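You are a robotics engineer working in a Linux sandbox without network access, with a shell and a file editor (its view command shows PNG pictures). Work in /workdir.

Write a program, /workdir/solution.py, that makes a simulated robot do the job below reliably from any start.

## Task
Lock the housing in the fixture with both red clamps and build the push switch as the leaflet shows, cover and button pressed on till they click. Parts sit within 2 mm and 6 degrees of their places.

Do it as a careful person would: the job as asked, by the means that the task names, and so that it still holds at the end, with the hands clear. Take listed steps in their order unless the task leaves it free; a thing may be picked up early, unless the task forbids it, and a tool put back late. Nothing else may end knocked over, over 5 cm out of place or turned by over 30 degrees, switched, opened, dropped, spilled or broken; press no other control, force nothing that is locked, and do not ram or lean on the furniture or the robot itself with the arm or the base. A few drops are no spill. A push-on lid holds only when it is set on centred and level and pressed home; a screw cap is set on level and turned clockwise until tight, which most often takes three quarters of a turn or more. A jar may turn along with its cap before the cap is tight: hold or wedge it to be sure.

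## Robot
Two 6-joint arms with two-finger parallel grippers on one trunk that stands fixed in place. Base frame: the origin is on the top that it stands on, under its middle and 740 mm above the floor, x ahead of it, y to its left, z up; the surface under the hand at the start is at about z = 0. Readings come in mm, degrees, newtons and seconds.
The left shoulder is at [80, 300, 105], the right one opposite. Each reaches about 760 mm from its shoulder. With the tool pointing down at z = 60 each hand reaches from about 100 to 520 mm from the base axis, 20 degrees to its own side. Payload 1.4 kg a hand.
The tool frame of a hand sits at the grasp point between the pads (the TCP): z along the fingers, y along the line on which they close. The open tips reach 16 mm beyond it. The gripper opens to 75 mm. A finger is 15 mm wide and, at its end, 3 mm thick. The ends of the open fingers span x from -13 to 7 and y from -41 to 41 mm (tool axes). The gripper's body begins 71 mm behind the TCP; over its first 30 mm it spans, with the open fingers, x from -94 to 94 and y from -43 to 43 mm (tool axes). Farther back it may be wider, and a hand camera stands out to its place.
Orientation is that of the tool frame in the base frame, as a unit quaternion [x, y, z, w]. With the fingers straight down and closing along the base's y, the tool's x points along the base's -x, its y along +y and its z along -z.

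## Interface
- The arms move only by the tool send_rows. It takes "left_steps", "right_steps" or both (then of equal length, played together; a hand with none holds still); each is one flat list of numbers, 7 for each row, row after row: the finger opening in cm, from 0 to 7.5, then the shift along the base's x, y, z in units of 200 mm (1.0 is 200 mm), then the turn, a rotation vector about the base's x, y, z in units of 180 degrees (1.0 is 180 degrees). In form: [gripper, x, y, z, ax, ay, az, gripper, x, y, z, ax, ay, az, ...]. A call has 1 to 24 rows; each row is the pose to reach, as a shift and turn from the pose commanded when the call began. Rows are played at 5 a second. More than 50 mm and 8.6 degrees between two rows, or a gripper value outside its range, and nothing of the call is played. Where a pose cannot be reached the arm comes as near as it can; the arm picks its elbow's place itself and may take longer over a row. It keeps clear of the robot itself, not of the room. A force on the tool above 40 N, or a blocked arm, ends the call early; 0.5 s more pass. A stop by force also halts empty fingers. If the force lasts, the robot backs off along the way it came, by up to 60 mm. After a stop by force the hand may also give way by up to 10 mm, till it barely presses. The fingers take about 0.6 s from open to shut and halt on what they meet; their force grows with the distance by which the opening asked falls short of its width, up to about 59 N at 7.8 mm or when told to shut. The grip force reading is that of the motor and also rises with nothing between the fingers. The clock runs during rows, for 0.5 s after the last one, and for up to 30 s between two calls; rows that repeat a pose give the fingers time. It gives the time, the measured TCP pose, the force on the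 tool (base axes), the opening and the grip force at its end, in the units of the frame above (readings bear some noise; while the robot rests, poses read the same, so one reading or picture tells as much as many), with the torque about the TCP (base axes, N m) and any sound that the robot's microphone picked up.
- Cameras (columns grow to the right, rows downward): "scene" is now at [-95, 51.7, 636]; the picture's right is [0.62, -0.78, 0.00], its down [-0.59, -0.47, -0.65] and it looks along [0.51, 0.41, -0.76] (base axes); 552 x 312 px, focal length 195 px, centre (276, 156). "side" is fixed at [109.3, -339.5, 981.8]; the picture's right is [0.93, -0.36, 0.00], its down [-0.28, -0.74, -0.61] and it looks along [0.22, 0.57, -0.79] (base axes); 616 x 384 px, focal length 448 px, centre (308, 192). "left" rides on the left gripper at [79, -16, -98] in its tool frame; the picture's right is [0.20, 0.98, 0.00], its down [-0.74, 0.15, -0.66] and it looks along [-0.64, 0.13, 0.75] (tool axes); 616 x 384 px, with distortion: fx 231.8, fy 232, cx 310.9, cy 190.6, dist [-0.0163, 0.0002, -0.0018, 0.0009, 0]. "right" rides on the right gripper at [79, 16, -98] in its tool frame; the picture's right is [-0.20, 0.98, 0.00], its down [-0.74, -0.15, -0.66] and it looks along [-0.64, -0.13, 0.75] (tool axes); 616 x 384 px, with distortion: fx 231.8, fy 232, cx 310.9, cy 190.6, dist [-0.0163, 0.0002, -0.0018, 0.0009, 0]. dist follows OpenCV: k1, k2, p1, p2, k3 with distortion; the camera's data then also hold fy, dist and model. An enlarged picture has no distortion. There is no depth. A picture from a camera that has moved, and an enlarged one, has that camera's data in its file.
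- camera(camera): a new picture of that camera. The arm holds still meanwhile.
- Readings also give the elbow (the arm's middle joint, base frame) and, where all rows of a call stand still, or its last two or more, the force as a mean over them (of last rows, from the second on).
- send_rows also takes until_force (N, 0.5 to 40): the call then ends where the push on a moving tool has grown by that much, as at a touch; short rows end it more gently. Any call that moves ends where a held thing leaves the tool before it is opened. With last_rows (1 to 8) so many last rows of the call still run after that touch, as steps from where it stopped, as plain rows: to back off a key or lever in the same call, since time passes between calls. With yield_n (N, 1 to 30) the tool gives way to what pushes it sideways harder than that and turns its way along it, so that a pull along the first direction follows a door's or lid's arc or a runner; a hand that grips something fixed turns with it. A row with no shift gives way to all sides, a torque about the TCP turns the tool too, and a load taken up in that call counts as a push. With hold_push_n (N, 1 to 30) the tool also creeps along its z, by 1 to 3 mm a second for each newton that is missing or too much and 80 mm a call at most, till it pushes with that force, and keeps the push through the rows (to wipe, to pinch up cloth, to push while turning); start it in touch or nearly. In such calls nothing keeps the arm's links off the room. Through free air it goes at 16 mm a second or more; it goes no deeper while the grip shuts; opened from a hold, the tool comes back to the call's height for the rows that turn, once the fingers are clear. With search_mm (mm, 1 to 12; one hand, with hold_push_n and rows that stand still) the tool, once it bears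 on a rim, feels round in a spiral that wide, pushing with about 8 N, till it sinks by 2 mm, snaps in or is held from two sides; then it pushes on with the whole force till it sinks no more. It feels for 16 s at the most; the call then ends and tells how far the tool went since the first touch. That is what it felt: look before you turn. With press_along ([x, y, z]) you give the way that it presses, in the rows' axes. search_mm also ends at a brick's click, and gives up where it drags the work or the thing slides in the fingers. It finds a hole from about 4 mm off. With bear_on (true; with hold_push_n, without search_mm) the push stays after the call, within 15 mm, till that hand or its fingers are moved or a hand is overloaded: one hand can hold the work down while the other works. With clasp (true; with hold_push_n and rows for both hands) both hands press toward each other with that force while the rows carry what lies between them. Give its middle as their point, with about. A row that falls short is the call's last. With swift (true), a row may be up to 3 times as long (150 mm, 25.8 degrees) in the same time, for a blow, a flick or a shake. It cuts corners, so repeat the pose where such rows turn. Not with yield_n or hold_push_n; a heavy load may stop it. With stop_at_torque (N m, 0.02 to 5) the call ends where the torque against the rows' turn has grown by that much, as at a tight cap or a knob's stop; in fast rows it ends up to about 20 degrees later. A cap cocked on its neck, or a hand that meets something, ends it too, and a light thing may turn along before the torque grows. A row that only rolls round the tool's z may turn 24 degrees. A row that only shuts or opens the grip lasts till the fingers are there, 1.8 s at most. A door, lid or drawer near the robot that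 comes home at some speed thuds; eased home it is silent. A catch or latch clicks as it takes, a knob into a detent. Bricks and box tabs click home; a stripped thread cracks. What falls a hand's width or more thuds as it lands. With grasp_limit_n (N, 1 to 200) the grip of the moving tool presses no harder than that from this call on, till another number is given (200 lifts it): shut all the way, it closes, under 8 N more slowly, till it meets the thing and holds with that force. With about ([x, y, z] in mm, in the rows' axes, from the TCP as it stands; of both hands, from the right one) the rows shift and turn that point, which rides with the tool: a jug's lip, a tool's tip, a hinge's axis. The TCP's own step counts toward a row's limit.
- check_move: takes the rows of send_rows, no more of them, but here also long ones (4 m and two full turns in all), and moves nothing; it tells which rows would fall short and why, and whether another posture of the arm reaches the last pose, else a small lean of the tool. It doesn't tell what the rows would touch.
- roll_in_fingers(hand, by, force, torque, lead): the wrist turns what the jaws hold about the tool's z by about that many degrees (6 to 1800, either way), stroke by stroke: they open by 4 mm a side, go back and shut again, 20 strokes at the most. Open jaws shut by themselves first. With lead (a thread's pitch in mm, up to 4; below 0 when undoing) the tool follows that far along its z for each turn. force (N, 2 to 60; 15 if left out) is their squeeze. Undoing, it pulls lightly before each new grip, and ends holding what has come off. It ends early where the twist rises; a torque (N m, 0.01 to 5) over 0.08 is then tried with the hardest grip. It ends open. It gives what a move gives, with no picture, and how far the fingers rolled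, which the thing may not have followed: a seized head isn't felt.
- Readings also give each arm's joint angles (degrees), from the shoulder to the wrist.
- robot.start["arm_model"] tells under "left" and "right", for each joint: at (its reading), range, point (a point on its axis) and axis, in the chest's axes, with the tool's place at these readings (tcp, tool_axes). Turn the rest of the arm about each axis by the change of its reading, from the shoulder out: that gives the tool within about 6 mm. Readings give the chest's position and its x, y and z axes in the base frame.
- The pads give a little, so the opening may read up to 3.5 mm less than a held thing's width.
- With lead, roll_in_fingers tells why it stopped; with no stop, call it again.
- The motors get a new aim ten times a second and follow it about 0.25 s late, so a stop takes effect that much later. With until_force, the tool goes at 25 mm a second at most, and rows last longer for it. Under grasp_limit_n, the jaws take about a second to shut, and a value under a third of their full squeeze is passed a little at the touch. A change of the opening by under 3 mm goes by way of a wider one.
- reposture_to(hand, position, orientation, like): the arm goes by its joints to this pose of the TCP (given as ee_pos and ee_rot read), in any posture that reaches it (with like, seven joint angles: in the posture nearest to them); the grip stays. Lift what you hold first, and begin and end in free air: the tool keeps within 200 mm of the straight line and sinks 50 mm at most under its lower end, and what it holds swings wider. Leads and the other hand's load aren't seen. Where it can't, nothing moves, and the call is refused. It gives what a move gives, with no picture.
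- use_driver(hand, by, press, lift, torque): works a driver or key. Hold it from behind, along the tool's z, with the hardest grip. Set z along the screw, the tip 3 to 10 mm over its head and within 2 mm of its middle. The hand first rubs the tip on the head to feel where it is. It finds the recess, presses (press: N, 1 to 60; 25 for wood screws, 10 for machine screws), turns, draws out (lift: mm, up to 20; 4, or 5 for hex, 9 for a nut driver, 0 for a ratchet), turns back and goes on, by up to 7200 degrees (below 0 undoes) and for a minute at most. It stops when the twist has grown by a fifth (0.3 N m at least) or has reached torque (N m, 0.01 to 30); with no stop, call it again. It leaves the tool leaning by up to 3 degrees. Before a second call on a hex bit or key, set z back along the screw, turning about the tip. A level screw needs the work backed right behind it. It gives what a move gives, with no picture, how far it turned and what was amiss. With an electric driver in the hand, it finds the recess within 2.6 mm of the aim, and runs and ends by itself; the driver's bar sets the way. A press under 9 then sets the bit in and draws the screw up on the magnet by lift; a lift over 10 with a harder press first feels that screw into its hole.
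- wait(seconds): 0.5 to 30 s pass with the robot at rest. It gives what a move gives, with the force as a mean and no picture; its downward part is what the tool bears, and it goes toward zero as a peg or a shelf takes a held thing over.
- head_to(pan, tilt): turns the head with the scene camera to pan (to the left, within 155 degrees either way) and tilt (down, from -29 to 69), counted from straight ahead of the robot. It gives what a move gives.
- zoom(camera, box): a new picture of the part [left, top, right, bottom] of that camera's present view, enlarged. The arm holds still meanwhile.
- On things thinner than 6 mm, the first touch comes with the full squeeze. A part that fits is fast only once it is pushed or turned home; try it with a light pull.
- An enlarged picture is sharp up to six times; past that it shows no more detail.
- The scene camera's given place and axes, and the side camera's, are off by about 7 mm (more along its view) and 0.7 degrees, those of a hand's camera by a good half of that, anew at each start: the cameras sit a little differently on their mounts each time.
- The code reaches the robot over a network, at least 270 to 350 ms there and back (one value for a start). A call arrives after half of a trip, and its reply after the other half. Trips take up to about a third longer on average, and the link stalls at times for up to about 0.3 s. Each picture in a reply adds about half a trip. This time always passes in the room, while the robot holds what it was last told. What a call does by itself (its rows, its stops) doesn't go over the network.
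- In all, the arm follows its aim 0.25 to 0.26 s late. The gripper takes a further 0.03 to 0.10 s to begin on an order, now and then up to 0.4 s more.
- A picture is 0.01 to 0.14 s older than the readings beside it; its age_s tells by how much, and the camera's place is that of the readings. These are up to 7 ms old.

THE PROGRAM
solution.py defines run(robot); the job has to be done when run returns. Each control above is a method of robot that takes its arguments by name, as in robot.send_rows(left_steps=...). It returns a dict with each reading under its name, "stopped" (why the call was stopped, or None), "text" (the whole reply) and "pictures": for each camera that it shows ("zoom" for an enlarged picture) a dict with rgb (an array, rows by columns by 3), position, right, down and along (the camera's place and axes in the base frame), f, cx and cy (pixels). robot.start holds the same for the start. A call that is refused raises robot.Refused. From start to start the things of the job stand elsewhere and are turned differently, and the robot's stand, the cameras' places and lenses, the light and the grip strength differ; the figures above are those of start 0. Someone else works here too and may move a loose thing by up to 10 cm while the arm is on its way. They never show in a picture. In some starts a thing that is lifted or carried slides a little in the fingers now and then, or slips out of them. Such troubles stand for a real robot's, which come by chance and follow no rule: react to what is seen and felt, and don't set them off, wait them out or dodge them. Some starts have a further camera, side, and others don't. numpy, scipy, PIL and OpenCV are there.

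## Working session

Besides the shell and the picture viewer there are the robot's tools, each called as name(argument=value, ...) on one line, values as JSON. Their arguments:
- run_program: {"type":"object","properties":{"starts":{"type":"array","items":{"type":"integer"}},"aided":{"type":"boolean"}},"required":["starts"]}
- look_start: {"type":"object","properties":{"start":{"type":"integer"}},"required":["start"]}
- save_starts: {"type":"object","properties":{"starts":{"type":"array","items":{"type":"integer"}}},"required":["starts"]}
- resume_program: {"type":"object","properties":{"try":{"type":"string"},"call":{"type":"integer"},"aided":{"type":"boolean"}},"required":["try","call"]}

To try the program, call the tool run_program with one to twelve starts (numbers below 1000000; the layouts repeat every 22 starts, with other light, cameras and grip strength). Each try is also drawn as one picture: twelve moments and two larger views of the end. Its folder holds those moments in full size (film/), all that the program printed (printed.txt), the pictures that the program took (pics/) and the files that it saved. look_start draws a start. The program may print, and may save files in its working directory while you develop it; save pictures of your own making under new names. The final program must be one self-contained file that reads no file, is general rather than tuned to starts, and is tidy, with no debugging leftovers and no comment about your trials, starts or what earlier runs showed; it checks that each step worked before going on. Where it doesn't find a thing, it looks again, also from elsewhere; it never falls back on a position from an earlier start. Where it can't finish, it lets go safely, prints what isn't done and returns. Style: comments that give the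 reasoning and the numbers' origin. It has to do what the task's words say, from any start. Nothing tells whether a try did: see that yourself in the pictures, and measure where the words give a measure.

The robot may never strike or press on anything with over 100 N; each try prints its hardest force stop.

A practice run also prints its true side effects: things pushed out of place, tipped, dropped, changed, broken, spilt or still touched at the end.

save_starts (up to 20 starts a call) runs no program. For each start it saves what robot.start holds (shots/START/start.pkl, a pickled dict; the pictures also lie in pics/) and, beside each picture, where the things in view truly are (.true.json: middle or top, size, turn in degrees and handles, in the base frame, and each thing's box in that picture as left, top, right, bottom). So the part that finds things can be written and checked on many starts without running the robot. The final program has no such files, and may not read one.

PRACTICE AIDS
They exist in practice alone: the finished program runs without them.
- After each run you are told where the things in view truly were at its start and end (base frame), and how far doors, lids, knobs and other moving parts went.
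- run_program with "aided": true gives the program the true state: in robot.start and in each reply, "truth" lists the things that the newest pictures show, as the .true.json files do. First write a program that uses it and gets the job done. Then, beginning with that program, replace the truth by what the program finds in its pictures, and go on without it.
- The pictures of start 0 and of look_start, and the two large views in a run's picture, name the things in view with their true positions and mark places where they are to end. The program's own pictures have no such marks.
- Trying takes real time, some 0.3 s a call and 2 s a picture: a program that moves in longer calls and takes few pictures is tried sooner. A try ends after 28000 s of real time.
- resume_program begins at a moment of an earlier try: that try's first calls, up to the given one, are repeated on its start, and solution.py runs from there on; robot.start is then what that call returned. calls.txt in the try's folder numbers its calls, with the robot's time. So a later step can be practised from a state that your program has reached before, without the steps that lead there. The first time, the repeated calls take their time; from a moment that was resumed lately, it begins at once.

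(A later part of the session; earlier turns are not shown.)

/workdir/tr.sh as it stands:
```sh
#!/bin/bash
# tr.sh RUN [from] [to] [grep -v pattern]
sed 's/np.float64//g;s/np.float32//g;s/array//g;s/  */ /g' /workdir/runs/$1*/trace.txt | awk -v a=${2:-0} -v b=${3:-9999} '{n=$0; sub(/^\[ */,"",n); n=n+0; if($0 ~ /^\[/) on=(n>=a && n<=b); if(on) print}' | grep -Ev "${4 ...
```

run_program(starts=[93,94,96,98,99,102,104,105,106,107,108,109])

```text
start 93: the program ran to its end; ended at 1682 s after 366 calls; force stops 0; side effects: none; picture: runs/050_start93/film.png
truly, at the start (base frame, mm): long switch housing middle [153.0, 174.0, 11.0], turned 100.0 degrees; orange mains terminal middle [702.0, 349.0, 13.0], turned -161.0 degrees; green load terminal middle [146.0, -46.0, 13.0], turned -113.0 degrees; contact unit middle [478.0, 437.0, 20.0], turned 152.0 degrees; cord grip middle [434.0, 97.0, 12.0], turned 26.0 degrees; cord grip middle [230.0, -212.0, 12.0], turned 108.0 degrees; pilot lamp middle [491.0, 246.0, 16.0], turned -18.0 degrees; switch cover middle [324.0, -30.0, 10.0], turned 33.0 degrees; button cap middle [105.0, -127.0, 8.0], turned 115.0 degrees; left swing clamp middle [371.0, 199.0, 83.0], turned to 0.0 degrees (shut 90.0, open 0.0); right swing clamp middle [253.0, 82.0, 83.0], turned to 0.0 degrees (shut 90.0, open 0.0); leaflet middle [524.0, -93.0, 133.0], turned -125.0 degrees
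truly, at the end (base frame, mm): long switch housing middle [315.0, 138.0, 73.0], turned -135.0 degrees; green load terminal middle [286.0, 119.0, 82.0], turned -135.0 degrees; cord grip middle [303.0, 102.0, 81.0], turned 46.0 degrees; cord grip middle [351.0, 150.0, 81.0], turned -135.0 degrees; pilot lamp middle [328.0, 125.0, 85.0], turned -67.0 degrees; switch cover middle [315.0, 138.0, 89.0], turned -135.0 degrees; button cap middle [310.0, 142.0, 109.0], turned 156.0 degrees; left swing clamp middle [371.0, 194.0, 83.0], turned to 90.0 degrees (shut 90.0, open 0.0); right swing clamp middle [259.0, 82.0, 83.0], turned to 90.0 degrees (shut 90.0, open 0.0)
truly, parts that move: left swing clamp turns from 90 (shut) to 0 (open) degrees: 0 at the start, 0 to 90 on the way, 90 at the end; right swing clamp turns from 90 (shut) to 0 (open) degrees: 0 at the start, 0 to 90 on the way, 90 at the end
the switch is built and clamped

start 94: the simulator could not run this start; take another

start 96: the program ran to its end; ended at 1909 s after 459 calls; force stops 0; side effects: none; picture: runs/050_start96/film.png
truly, at the start (base frame, mm): long switch housing middle [206.0, 488.0, 11.0], turned 30.0 degrees; orange mains terminal middle [401.0, 570.0, 13.0], turned -87.0 degrees; green load terminal middle [146.0, 52.0, 13.0], turned 20.0 degrees; contact unit middle [113.0, 372.0, 20.0], turned 135.0 degrees; cord grip middle [352.0, -226.0, 12.0], turned 84.0 degrees; cord grip middle [428.0, -163.0, 12.0], turned -58.0 degrees; pilot lamp middle [324.0, 356.0, 16.0], turned -137.0 degrees; switch cover middle [-15.0, 151.0, 10.0], turned -36.0 degrees; button cap middle [217.0, -97.0, 8.0], turned -14.0 degrees; left swing clamp middle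 [221.0, 303.0, 83.0], turned to 0.0 degrees (shut 90.0, open 0.0); leaflet middle [461.0, 259.0, 133.0], turned -94.0 degrees; right swing clamp middle [221.0, 137.0, 83.0], turned to 0.0 degrees (shut 90.0, open 0.0)
truly, at the end (base frame, mm): long switch housing middle [225.0, 220.0, 73.0], turned -90.0 degrees; orange mains terminal middle [218.0, 253.0, 82.0], turned -90.0 degrees; green load terminal middle [218.0, 186.0, 82.0], turned -90.0 degrees; cord grip middle [242.0, 186.0, 81.0], turned -90.0 degrees; cord grip middle [242.0, 254.0, 81.0], turned 90.0 degrees; pilot lamp middle [242.0, 220.0, 85.0], turned 128.0 degrees; switch cover middle [225.0, 220.0, 89.0], turned -90.0 degrees; button cap middle [218.0, 220.0, 109.0], turned 23.0 degrees; left swing clamp middle [225.0, 299.0, 83.0], turned to 90.0 degrees (shut 90.0, open 0.0); right swing clamp middle [225.0, 141.0, 83.0], turned to 90.0 degrees (shut 90.0, open 0.0); leaflet middle [461.0, 259.0, 133.0], turned -94.0 degrees
truly, parts that move: left swing clamp turns from 90 (shut) to 0 (open) degrees: 0 at the start, 0 to 90 on the way, 90 at the end; right swing clamp turns from 90 (shut) to 0 (open) degrees: 0 at the start, 0 to 90 on the way, 90 at the end
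setback: the left arm reports: out of reach
setback: the left arm reports: out of reach
setback: the left arm reports: out of reach
setback: the left arm would come too near to the robot's body
the switch is built and clamped

start 98: the program ran to its end; ended at 2031 s after 479 calls; force stops 0; side effects: none; picture: runs/050_start98/film.png
truly, at the start (base frame, mm): long switch housing middle [558.0, 455.0, 11.0], turned 94.0 degrees; orange mains terminal middle [812.0, 404.0, 13.0], turned 11.0 degrees; green load terminal middle [390.0, 60.0, 13.0], turned 74.0 degrees; contact unit middle [682.0, 376.0, 20.0], turned 84.0 degrees; cord grip middle [422.0, 103.0, 12.0], turned 1.0 degrees; cord grip middle [145.0, 61.0, 12.0], turned -1.0 degrees; switch cover middle [203.0, 242.0, 10.0], turned -52.0 degrees; button cap middle [192.0, -159.0, 8.0], turned 95.0 degrees; left swing clamp middle [442.0, 270.0, 83.0], turned to 0.0 degrees (shut 90.0, open 0.0); leaflet middle [580.0, -26.0, 133.0], turned -144.0 degrees; right swing clamp middle [324.0, 152.0, 83.0], turned to 0.0 degrees (shut 90.0, open 0.0)
truly, at the end (base frame, mm): long switch housing middle [386.0, 209.0, 73.0], turned -135.0 degrees; orange mains terminal middle [405.0, 238.0, 82.0], turned -135.0 degrees; green load terminal middle [357.0, 190.0, 82.0], turned -135.0 degrees; contact unit middle [381.0, 213.0, 89.0], turned -135.0 degrees; cord grip middle [374.0, 173.0, 81.0], turned 45.0 degrees; cord grip middle [422.0, 221.0, 81.0], turned 45.0 degrees; pilot lamp middle [398.0, 197.0, 85.0], turned 155.0 degrees; switch cover middle [386.0, 209.0, 89.0], turned -135.0 degrees; button cap middle [381.0, 213.0, 109.0], turned -171.0 degrees; left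 swing clamp middle [442.0, 265.0, 83.0], turned to 90.0 degrees (shut 90.0, open 0.0); right swing clamp middle [329.0, 152.0, 83.0], turned to 90.0 degrees (shut 90.0, open 0.0)
truly, parts that move: left swing clamp turns from 90 (shut) to 0 (open) degrees: 0 at the start, 0 to 90 on the way, 90 at the end; right swing clamp turns from 90 (shut) to 0 (open) degrees: 0 at the start, 0 to 90 on the way, 90 at the end
setback: the contact unit is not where it was
setback: something is in the left arm's way
the switch is built and clamped

start 99: the simulator could not run this start; take another

start 102: the simulator could not run this start; take another

start 104: the program ran to its end; ended at 1476 s after 277 calls; force stops 0; side effects: none; picture: runs/050_start104/film.png
truly, at the start (base frame, mm): long switch housing middle [331.0, 396.0, 11.0], turned 20.0 degrees; orange mains terminal middle [547.0, 194.0, 13.0], turned -17.0 degrees; green load terminal middle [381.0, 85.0, 15.0], turned -103.0 degrees; contact unit middle [518.0, 344.0, 20.0], turned -15.0 degrees; cord grip middle [211.0, 219.0, 12.0], turned -107.0 degrees; cord grip middle [193.0, 120.0, 12.0], turned 23.0 degrees; pilot lamp middle [460.0, 264.0, 16.0], turned 93.0 degrees; switch cover middle [153.0, -112.0, 10.0], turned -108.0 degrees; button cap middle [182.0, -236.0, 8.0], turned -148.0 degrees; left swing clamp middle [371.0, 199.0, 83.0], turned to 0.0 degrees (shut 90.0, open 0.0); leaflet middle [454.0, -121.0, 133.0], turned -103.0 degrees; right swing clamp middle [253.0, 82.0, 83.0], turned to 0.0 degrees (shut 90.0, open 0.0)
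truly, at the end (base frame, mm): long switch housing middle [315.0, 138.0, 73.0], turned -135.0 degrees; orange mains terminal middle [547.0, 194.0, 13.0], turned -17.0 degrees; green load terminal middle [381.0, 85.0, 15.0], turned -103.0 degrees; contact unit middle [518.0, 344.0, 20.0], turned -15.0 degrees; cord grip middle [211.0, 219.0, 12.0], turned -107.0 degrees; cord grip middle [193.0, 120.0, 12.0], turned 23.0 degrees; switch cover middle [153.0, -112.0, 10.0], turned -108.0 degrees; button cap middle [182.0, -236.0, 8.0], turned -148.0 degrees; left swing clamp middle [371.0, 199.0, 83.0], turned to 0.0 degrees (shut 90.0, open 0.0); right swing clamp middle [253.0, 82.0, 83.0], turned to 0.0 degrees (shut 90.0, open 0.0)
truly, parts that move: left swing clamp turns from 90 (shut) to 0 (open) degrees: 0 at the start, 0 to 0 on the way, 0 at the end; right swing clamp turns from 90 (shut) to 0 (open) degrees: 0 at the start, 0 to 0 on the way, 0 at the end
setback: the left arm reports: stopped in row 4 (left hand): the held thing left the tool; the commanded pose is now the measured one
setback: the housing is not to be found
setback: the housing is not to be found
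setback: the right arm reports: stopped in row 10 (right hand): the arm was blocked; the commanded pose is now the measured one
setback: the right arm reports: leant on
setback: the right arm reports: leant on
setback: the right arm reports: stopped in row 7 (right hand): the arm was blocked; the commanded pose is now the measured one
setback: the right arm reports: leant on
setback: the right arm reports: leant on
setback: the right arm reports: leant on
setback: the right arm reports: leant on
setback: the right arm reports: leant on
setback: the right arm reports: leant on
setback: the right arm reports: leant on
setback: the right arm reports: leant on
setback: the right arm reports: leant on
setback: the right arm reports: leant on
setback: the right arm reports: leant on
setback: the right arm reports: leant on
setback: the right arm reports: leant on
setback: the right arm reports: leant on
setback: the right arm reports: leant on
setback: the housing is not to be found
not done: housing, left clamp, right clamp, contact unit, orange terminal, green terminal, first cord grip, second cord grip, lamp, cover, button

start 105: the program ran to its end; ended at 1662 s after 372 calls; force stops 0; side effects: none; picture: runs/050_start105/film.png
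truly, at the start (base frame, mm): long switch housing middle [712.0, 473.0, 11.0], turned -25.0 degrees; orange mains terminal middle [613.0, 435.0, 13.0], turned 127.0 degrees; green load terminal middle [250.0, -7.0, 13.0], turned -51.0 degrees; contact unit middle [534.0, 190.0, 20.0], turned -47.0 degrees; cord grip middle [213.0, 25.0, 12.0], turned 113.0 degrees; cord grip middle [197.0, 144.0, 12.0], turned 162.0 degrees; pilot lamp middle [646.0, 275.0, 16.0], turned -15.0 degrees; switch cover middle [135.0, 64.0, 10.0], turned 39.0 degrees; button cap middle [135.0, 204.0, 8.0], turned -26.0 degrees; left swing clamp middle [442.0, 270.0, 83.0], turned to 0.0 degrees (shut 90.0, open 0.0); right swing clamp middle [324.0, 152.0, 83.0], turned to 0.0 degrees (shut 90.0, open 0.0); leaflet middle [564.0, 2.0, 133.0], turned -141.0 degrees
truly, at the end (base frame, mm): long switch housing middle [386.0, 209.0, 73.0], turned -135.0 degrees; orange mains terminal middle [405.0, 237.0, 82.0], turned -135.0 degrees; green load terminal middle [357.0, 190.0, 82.0], turned -135.0 degrees; contact unit middle [381.0, 213.0, 89.0], turned -135.0 degrees; cord grip middle [374.0, 172.0, 81.0], turned -135.0 degrees; pilot lamp middle [398.0, 196.0, 85.0], turned -54.0 degrees; switch cover middle [386.0, 209.0, 89.0], turned -135.0 degrees; button cap middle [381.0, 213.0, 109.0], turned 68.0 degrees; left swing clamp middle [442.0, 265.0, 83.0], turned to 90.0 degrees (shut 90.0, open 0.0); right swing clamp middle [329.0, 152.0, 83.0], turned to 90.0 degrees (shut 90.0, open 0.0)
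truly, parts that move: left swing clamp turns from 90 (shut) to 0 (open) degrees: 0 at the start, 0 to 90 on the way, 90 at the end; right swing clamp turns from 90 (shut) to 0 (open) degrees: 0 at the start, 0 to 90 on the way, 90 at the end
setback: the left arm reports: out of reach
setback: a move is beyond the left arm's joints
the switch is built and clamped

start 106: the program did not end by itself; ended at 19 s after 17 calls; force stops 0; side effects: none; picture: runs/050_start106/film.png
truly, at the start (base frame, mm): long switch housing middle [97.0, 98.0, 11.0], turned 58.0 degrees; orange mains terminal middle [197.0, -207.0, 13.0], turned 85.0 degrees; green load terminal middle [525.0, -251.0, 13.0], turned 175.0 degrees; contact unit middle [127.0, -131.0, 20.0], turned 63.0 degrees; cord grip middle [369.0, -42.0, 12.0], turned 34.0 degrees; cord grip middle [733.0, -338.0, 12.0], turned 58.0 degrees; pilot lamp middle [155.0, 186.0, 16.0], turned 5.0 degrees; switch cover middle [767.0, -407.0, 10.0], turned -141.0 degrees; button cap middle [301.0, -515.0, 8.0], turned 90.0 degrees; right swing clamp middle [413.0, -242.0, 83.0], turned to 0.0 degrees (shut 90.0, open 0.0); left swing clamp middle [296.0, -124.0, 83.0], turned to 0.0 degrees (shut 90.0, open 0.0); leaflet middle [601.0, -60.0, 133.0], turned -44.0 degrees
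truly, at the end (base frame, mm): long switch housing middle [97.0, 98.0, 11.0], turned 58.0 degrees; orange mains terminal middle [197.0, -207.0, 13.0], turned 85.0 degrees; green load terminal middle [525.0, -251.0, 13.0], turned 175.0 degrees; contact unit middle [127.0, -131.0, 20.0], turned 63.0 degrees; cord grip middle [369.0, -42.0, 12.0], turned 34.0 degrees; cord grip middle [733.0, -338.0, 12.0], turned 58.0 degrees; pilot lamp middle [155.0, 186.0, 16.0], turned 5.0 degrees; switch cover middle [767.0, -407.0, 10.0], turned -141.0 degrees; button cap middle [301.0, -515.0, 8.0], turned 90.0 degrees; left swing clamp middle [296.0, -124.0, 83.0], turned to 0.0 degrees (shut 90.0, open 0.0); right swing clamp middle [413.0, -242.0, 83.0], turned to 0.0 degrees (shut 90.0, open 0.0)
truly, parts that move: right swing clamp turns from 90 (shut) to 0 (open) degrees: 0 at the start, 0 to 0 on the way, 0 at the end; left swing clamp turns from 90 (shut) to 0 (open) degrees: 0 at the start, 0 to 0 on the way, 0 at the end

start 107: the program ran to its end; ended at 2118 s after 545 calls; force stops 0; side effects: none; picture: runs/050_start107/film.png
truly, at the start (base frame, mm): long switch housing middle [602.0, 338.0, 11.0], turned -16.0 degrees; orange mains terminal middle [668.0, 587.0, 13.0], turned 13.0 degrees; green load terminal middle [426.0, 86.0, 13.0], turned -75.0 degrees; contact unit middle [595.0, 507.0, 20.0], turned -58.0 degrees; cord grip middle [165.0, 2.0, 12.0], turned -2.0 degrees; cord grip middle [202.0, 244.0, 12.0], turned -103.0 degrees; pilot lamp middle [349.0, 328.0, 16.0], turned 150.0 degrees; switch cover middle [229.0, 52.0, 10.0], turned 136.0 degrees; button cap middle [100.0, -13.0, 8.0], turned -170.0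 degrees; left swing clamp middle [442.0, 270.0, 83.0], turned to 0.0 degrees (shut 90.0, open 0.0); right swing clamp middle [324.0, 152.0, 83.0], turned to 0.0 degrees (shut 90.0, open 0.0); leaflet middle [602.0, -27.0, 133.0], turned -134.0 degrees
truly, at the end (base frame, mm): long switch housing middle [386.0, 209.0, 73.0], turned -135.0 degrees; orange mains terminal middle [405.0, 238.0, 82.0], turned -135.0 degrees; green load terminal middle [357.0, 190.0, 82.0], turned -135.0 degrees; contact unit middle [381.0, 213.0, 89.0], turned -135.0 degrees; cord grip middle [422.0, 221.0, 81.0], turned 45.0 degrees; cord grip middle [374.0, 173.0, 81.0], turned 45.0 degrees; pilot lamp middle [398.0, 197.0, 85.0], turned 63.0 degrees; switch cover middle [386.0, 209.0, 89.0], turned -135.0 degrees; button cap middle [381.0, 213.0, 109.0], turned -37.0 degrees; left swing clamp middle [442.0, 265.0, 83.0], turned to 90.0 degrees (shut 90.0, open 0.0); right swing clamp middle [329.0, 152.0, 83.0], turned to 90.0 degrees (shut 90.0, open 0.0)
truly, parts that move: left swing clamp turns from 90 (shut) to 0 (open) degrees: 0 at the start, 0 to 90 on the way, 90 at the end; right swing clamp turns from 90 (shut) to 0 (open) degrees: 0 at the start, 0 to 90 on the way, 90 at the end
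setback: the first cord grip does not go in
setback: the left arm reports: stopped in row 7 (left hand): the held thing left the tool; the commanded pose is now the measured one
the switch is built and clamped

start 108: the simulator could not run this start; take another

start 109: the program ran to its end; ended at 1712 s after 383 calls; force stops 0; side effects: none; picture: runs/050_start109/film.png
truly, at the start (base frame, mm): long switch housing middle [265.0, -337.0, 11.0], turned -86.0 degrees; orange mains terminal middle [-11.0, -94.0, 13.0], turned -75.0 degrees; green load terminal middle [290.0, -33.0, 13.0], turned 147.0 degrees; contact unit middle [133.0, 119.0, 20.0], turned 149.0 degrees; cord grip middle [425.0, -326.0, 12.0], turned -113.0 degrees; cord grip middle [578.0, -489.0, 12.0], turned -96.0 degrees; pilot lamp middle [150.0, -17.0, 16.0], turned 141.0 degrees; switch cover middle [670.0, -380.0, 10.0], turned 62.0 degrees; button cap middle [504.0, -503.0, 8.0], turned 36.0 degrees; leaflet middle [550.0, -4.0, 133.0], turned -48.0 degrees; left swing clamp middle [225.0, -124.0, 83.0], turned to 0.0 degrees (shut 90.0, open 0.0); right swing clamp middle [343.0, -242.0, 83.0], turned to 0.0 degrees (shut 90.0, open 0.0)
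truly, at the end (base frame, mm): long switch housing middle [287.0, -181.0, 73.0], turned -45.0 degrees; orange mains terminal middle [257.0, -162.0, 82.0], turned -45.0 degrees; green load terminal middle [305.0, -210.0, 82.0], turned -45.0 degrees; contact unit middle [282.0, -185.0, 89.0], turned -45.0 degrees; cord grip middle [275.0, -145.0, 81.0], turned -45.0 degrees; cord grip middle [323.0, -193.0, 81.0], turned -45.0 degrees; pilot lamp middle [299.0, -168.0, 85.0], turned 95.0 degrees; switch cover middle [287.0, -181.0, 89.0], turned -45.0 degrees; button cap middle [282.0, -185.0, 109.0], turned 83.0 degrees; right swing clamp middle [343.0, -236.0, 83.0], turned to 90.0 degrees (shut 90.0, open 0.0); left swing clamp middle [230.0, -124.0, 83.0], turned to 90.0 degrees (shut 90.0, open 0.0)
truly, parts that move: left swing clamp turns from 90 (shut) to 0 (open) degrees: 0 at the start, 0 to 90 on the way, 90 at the end; right swing clamp turns from 90 (shut) to 0 (open) degrees: 0 at the start, 0 to 90 on the way, 90 at the end
setback: the right arm would come too near to the robot's body
setback: the right arm would come too near to the robot's body
the switch is built and clamped
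```

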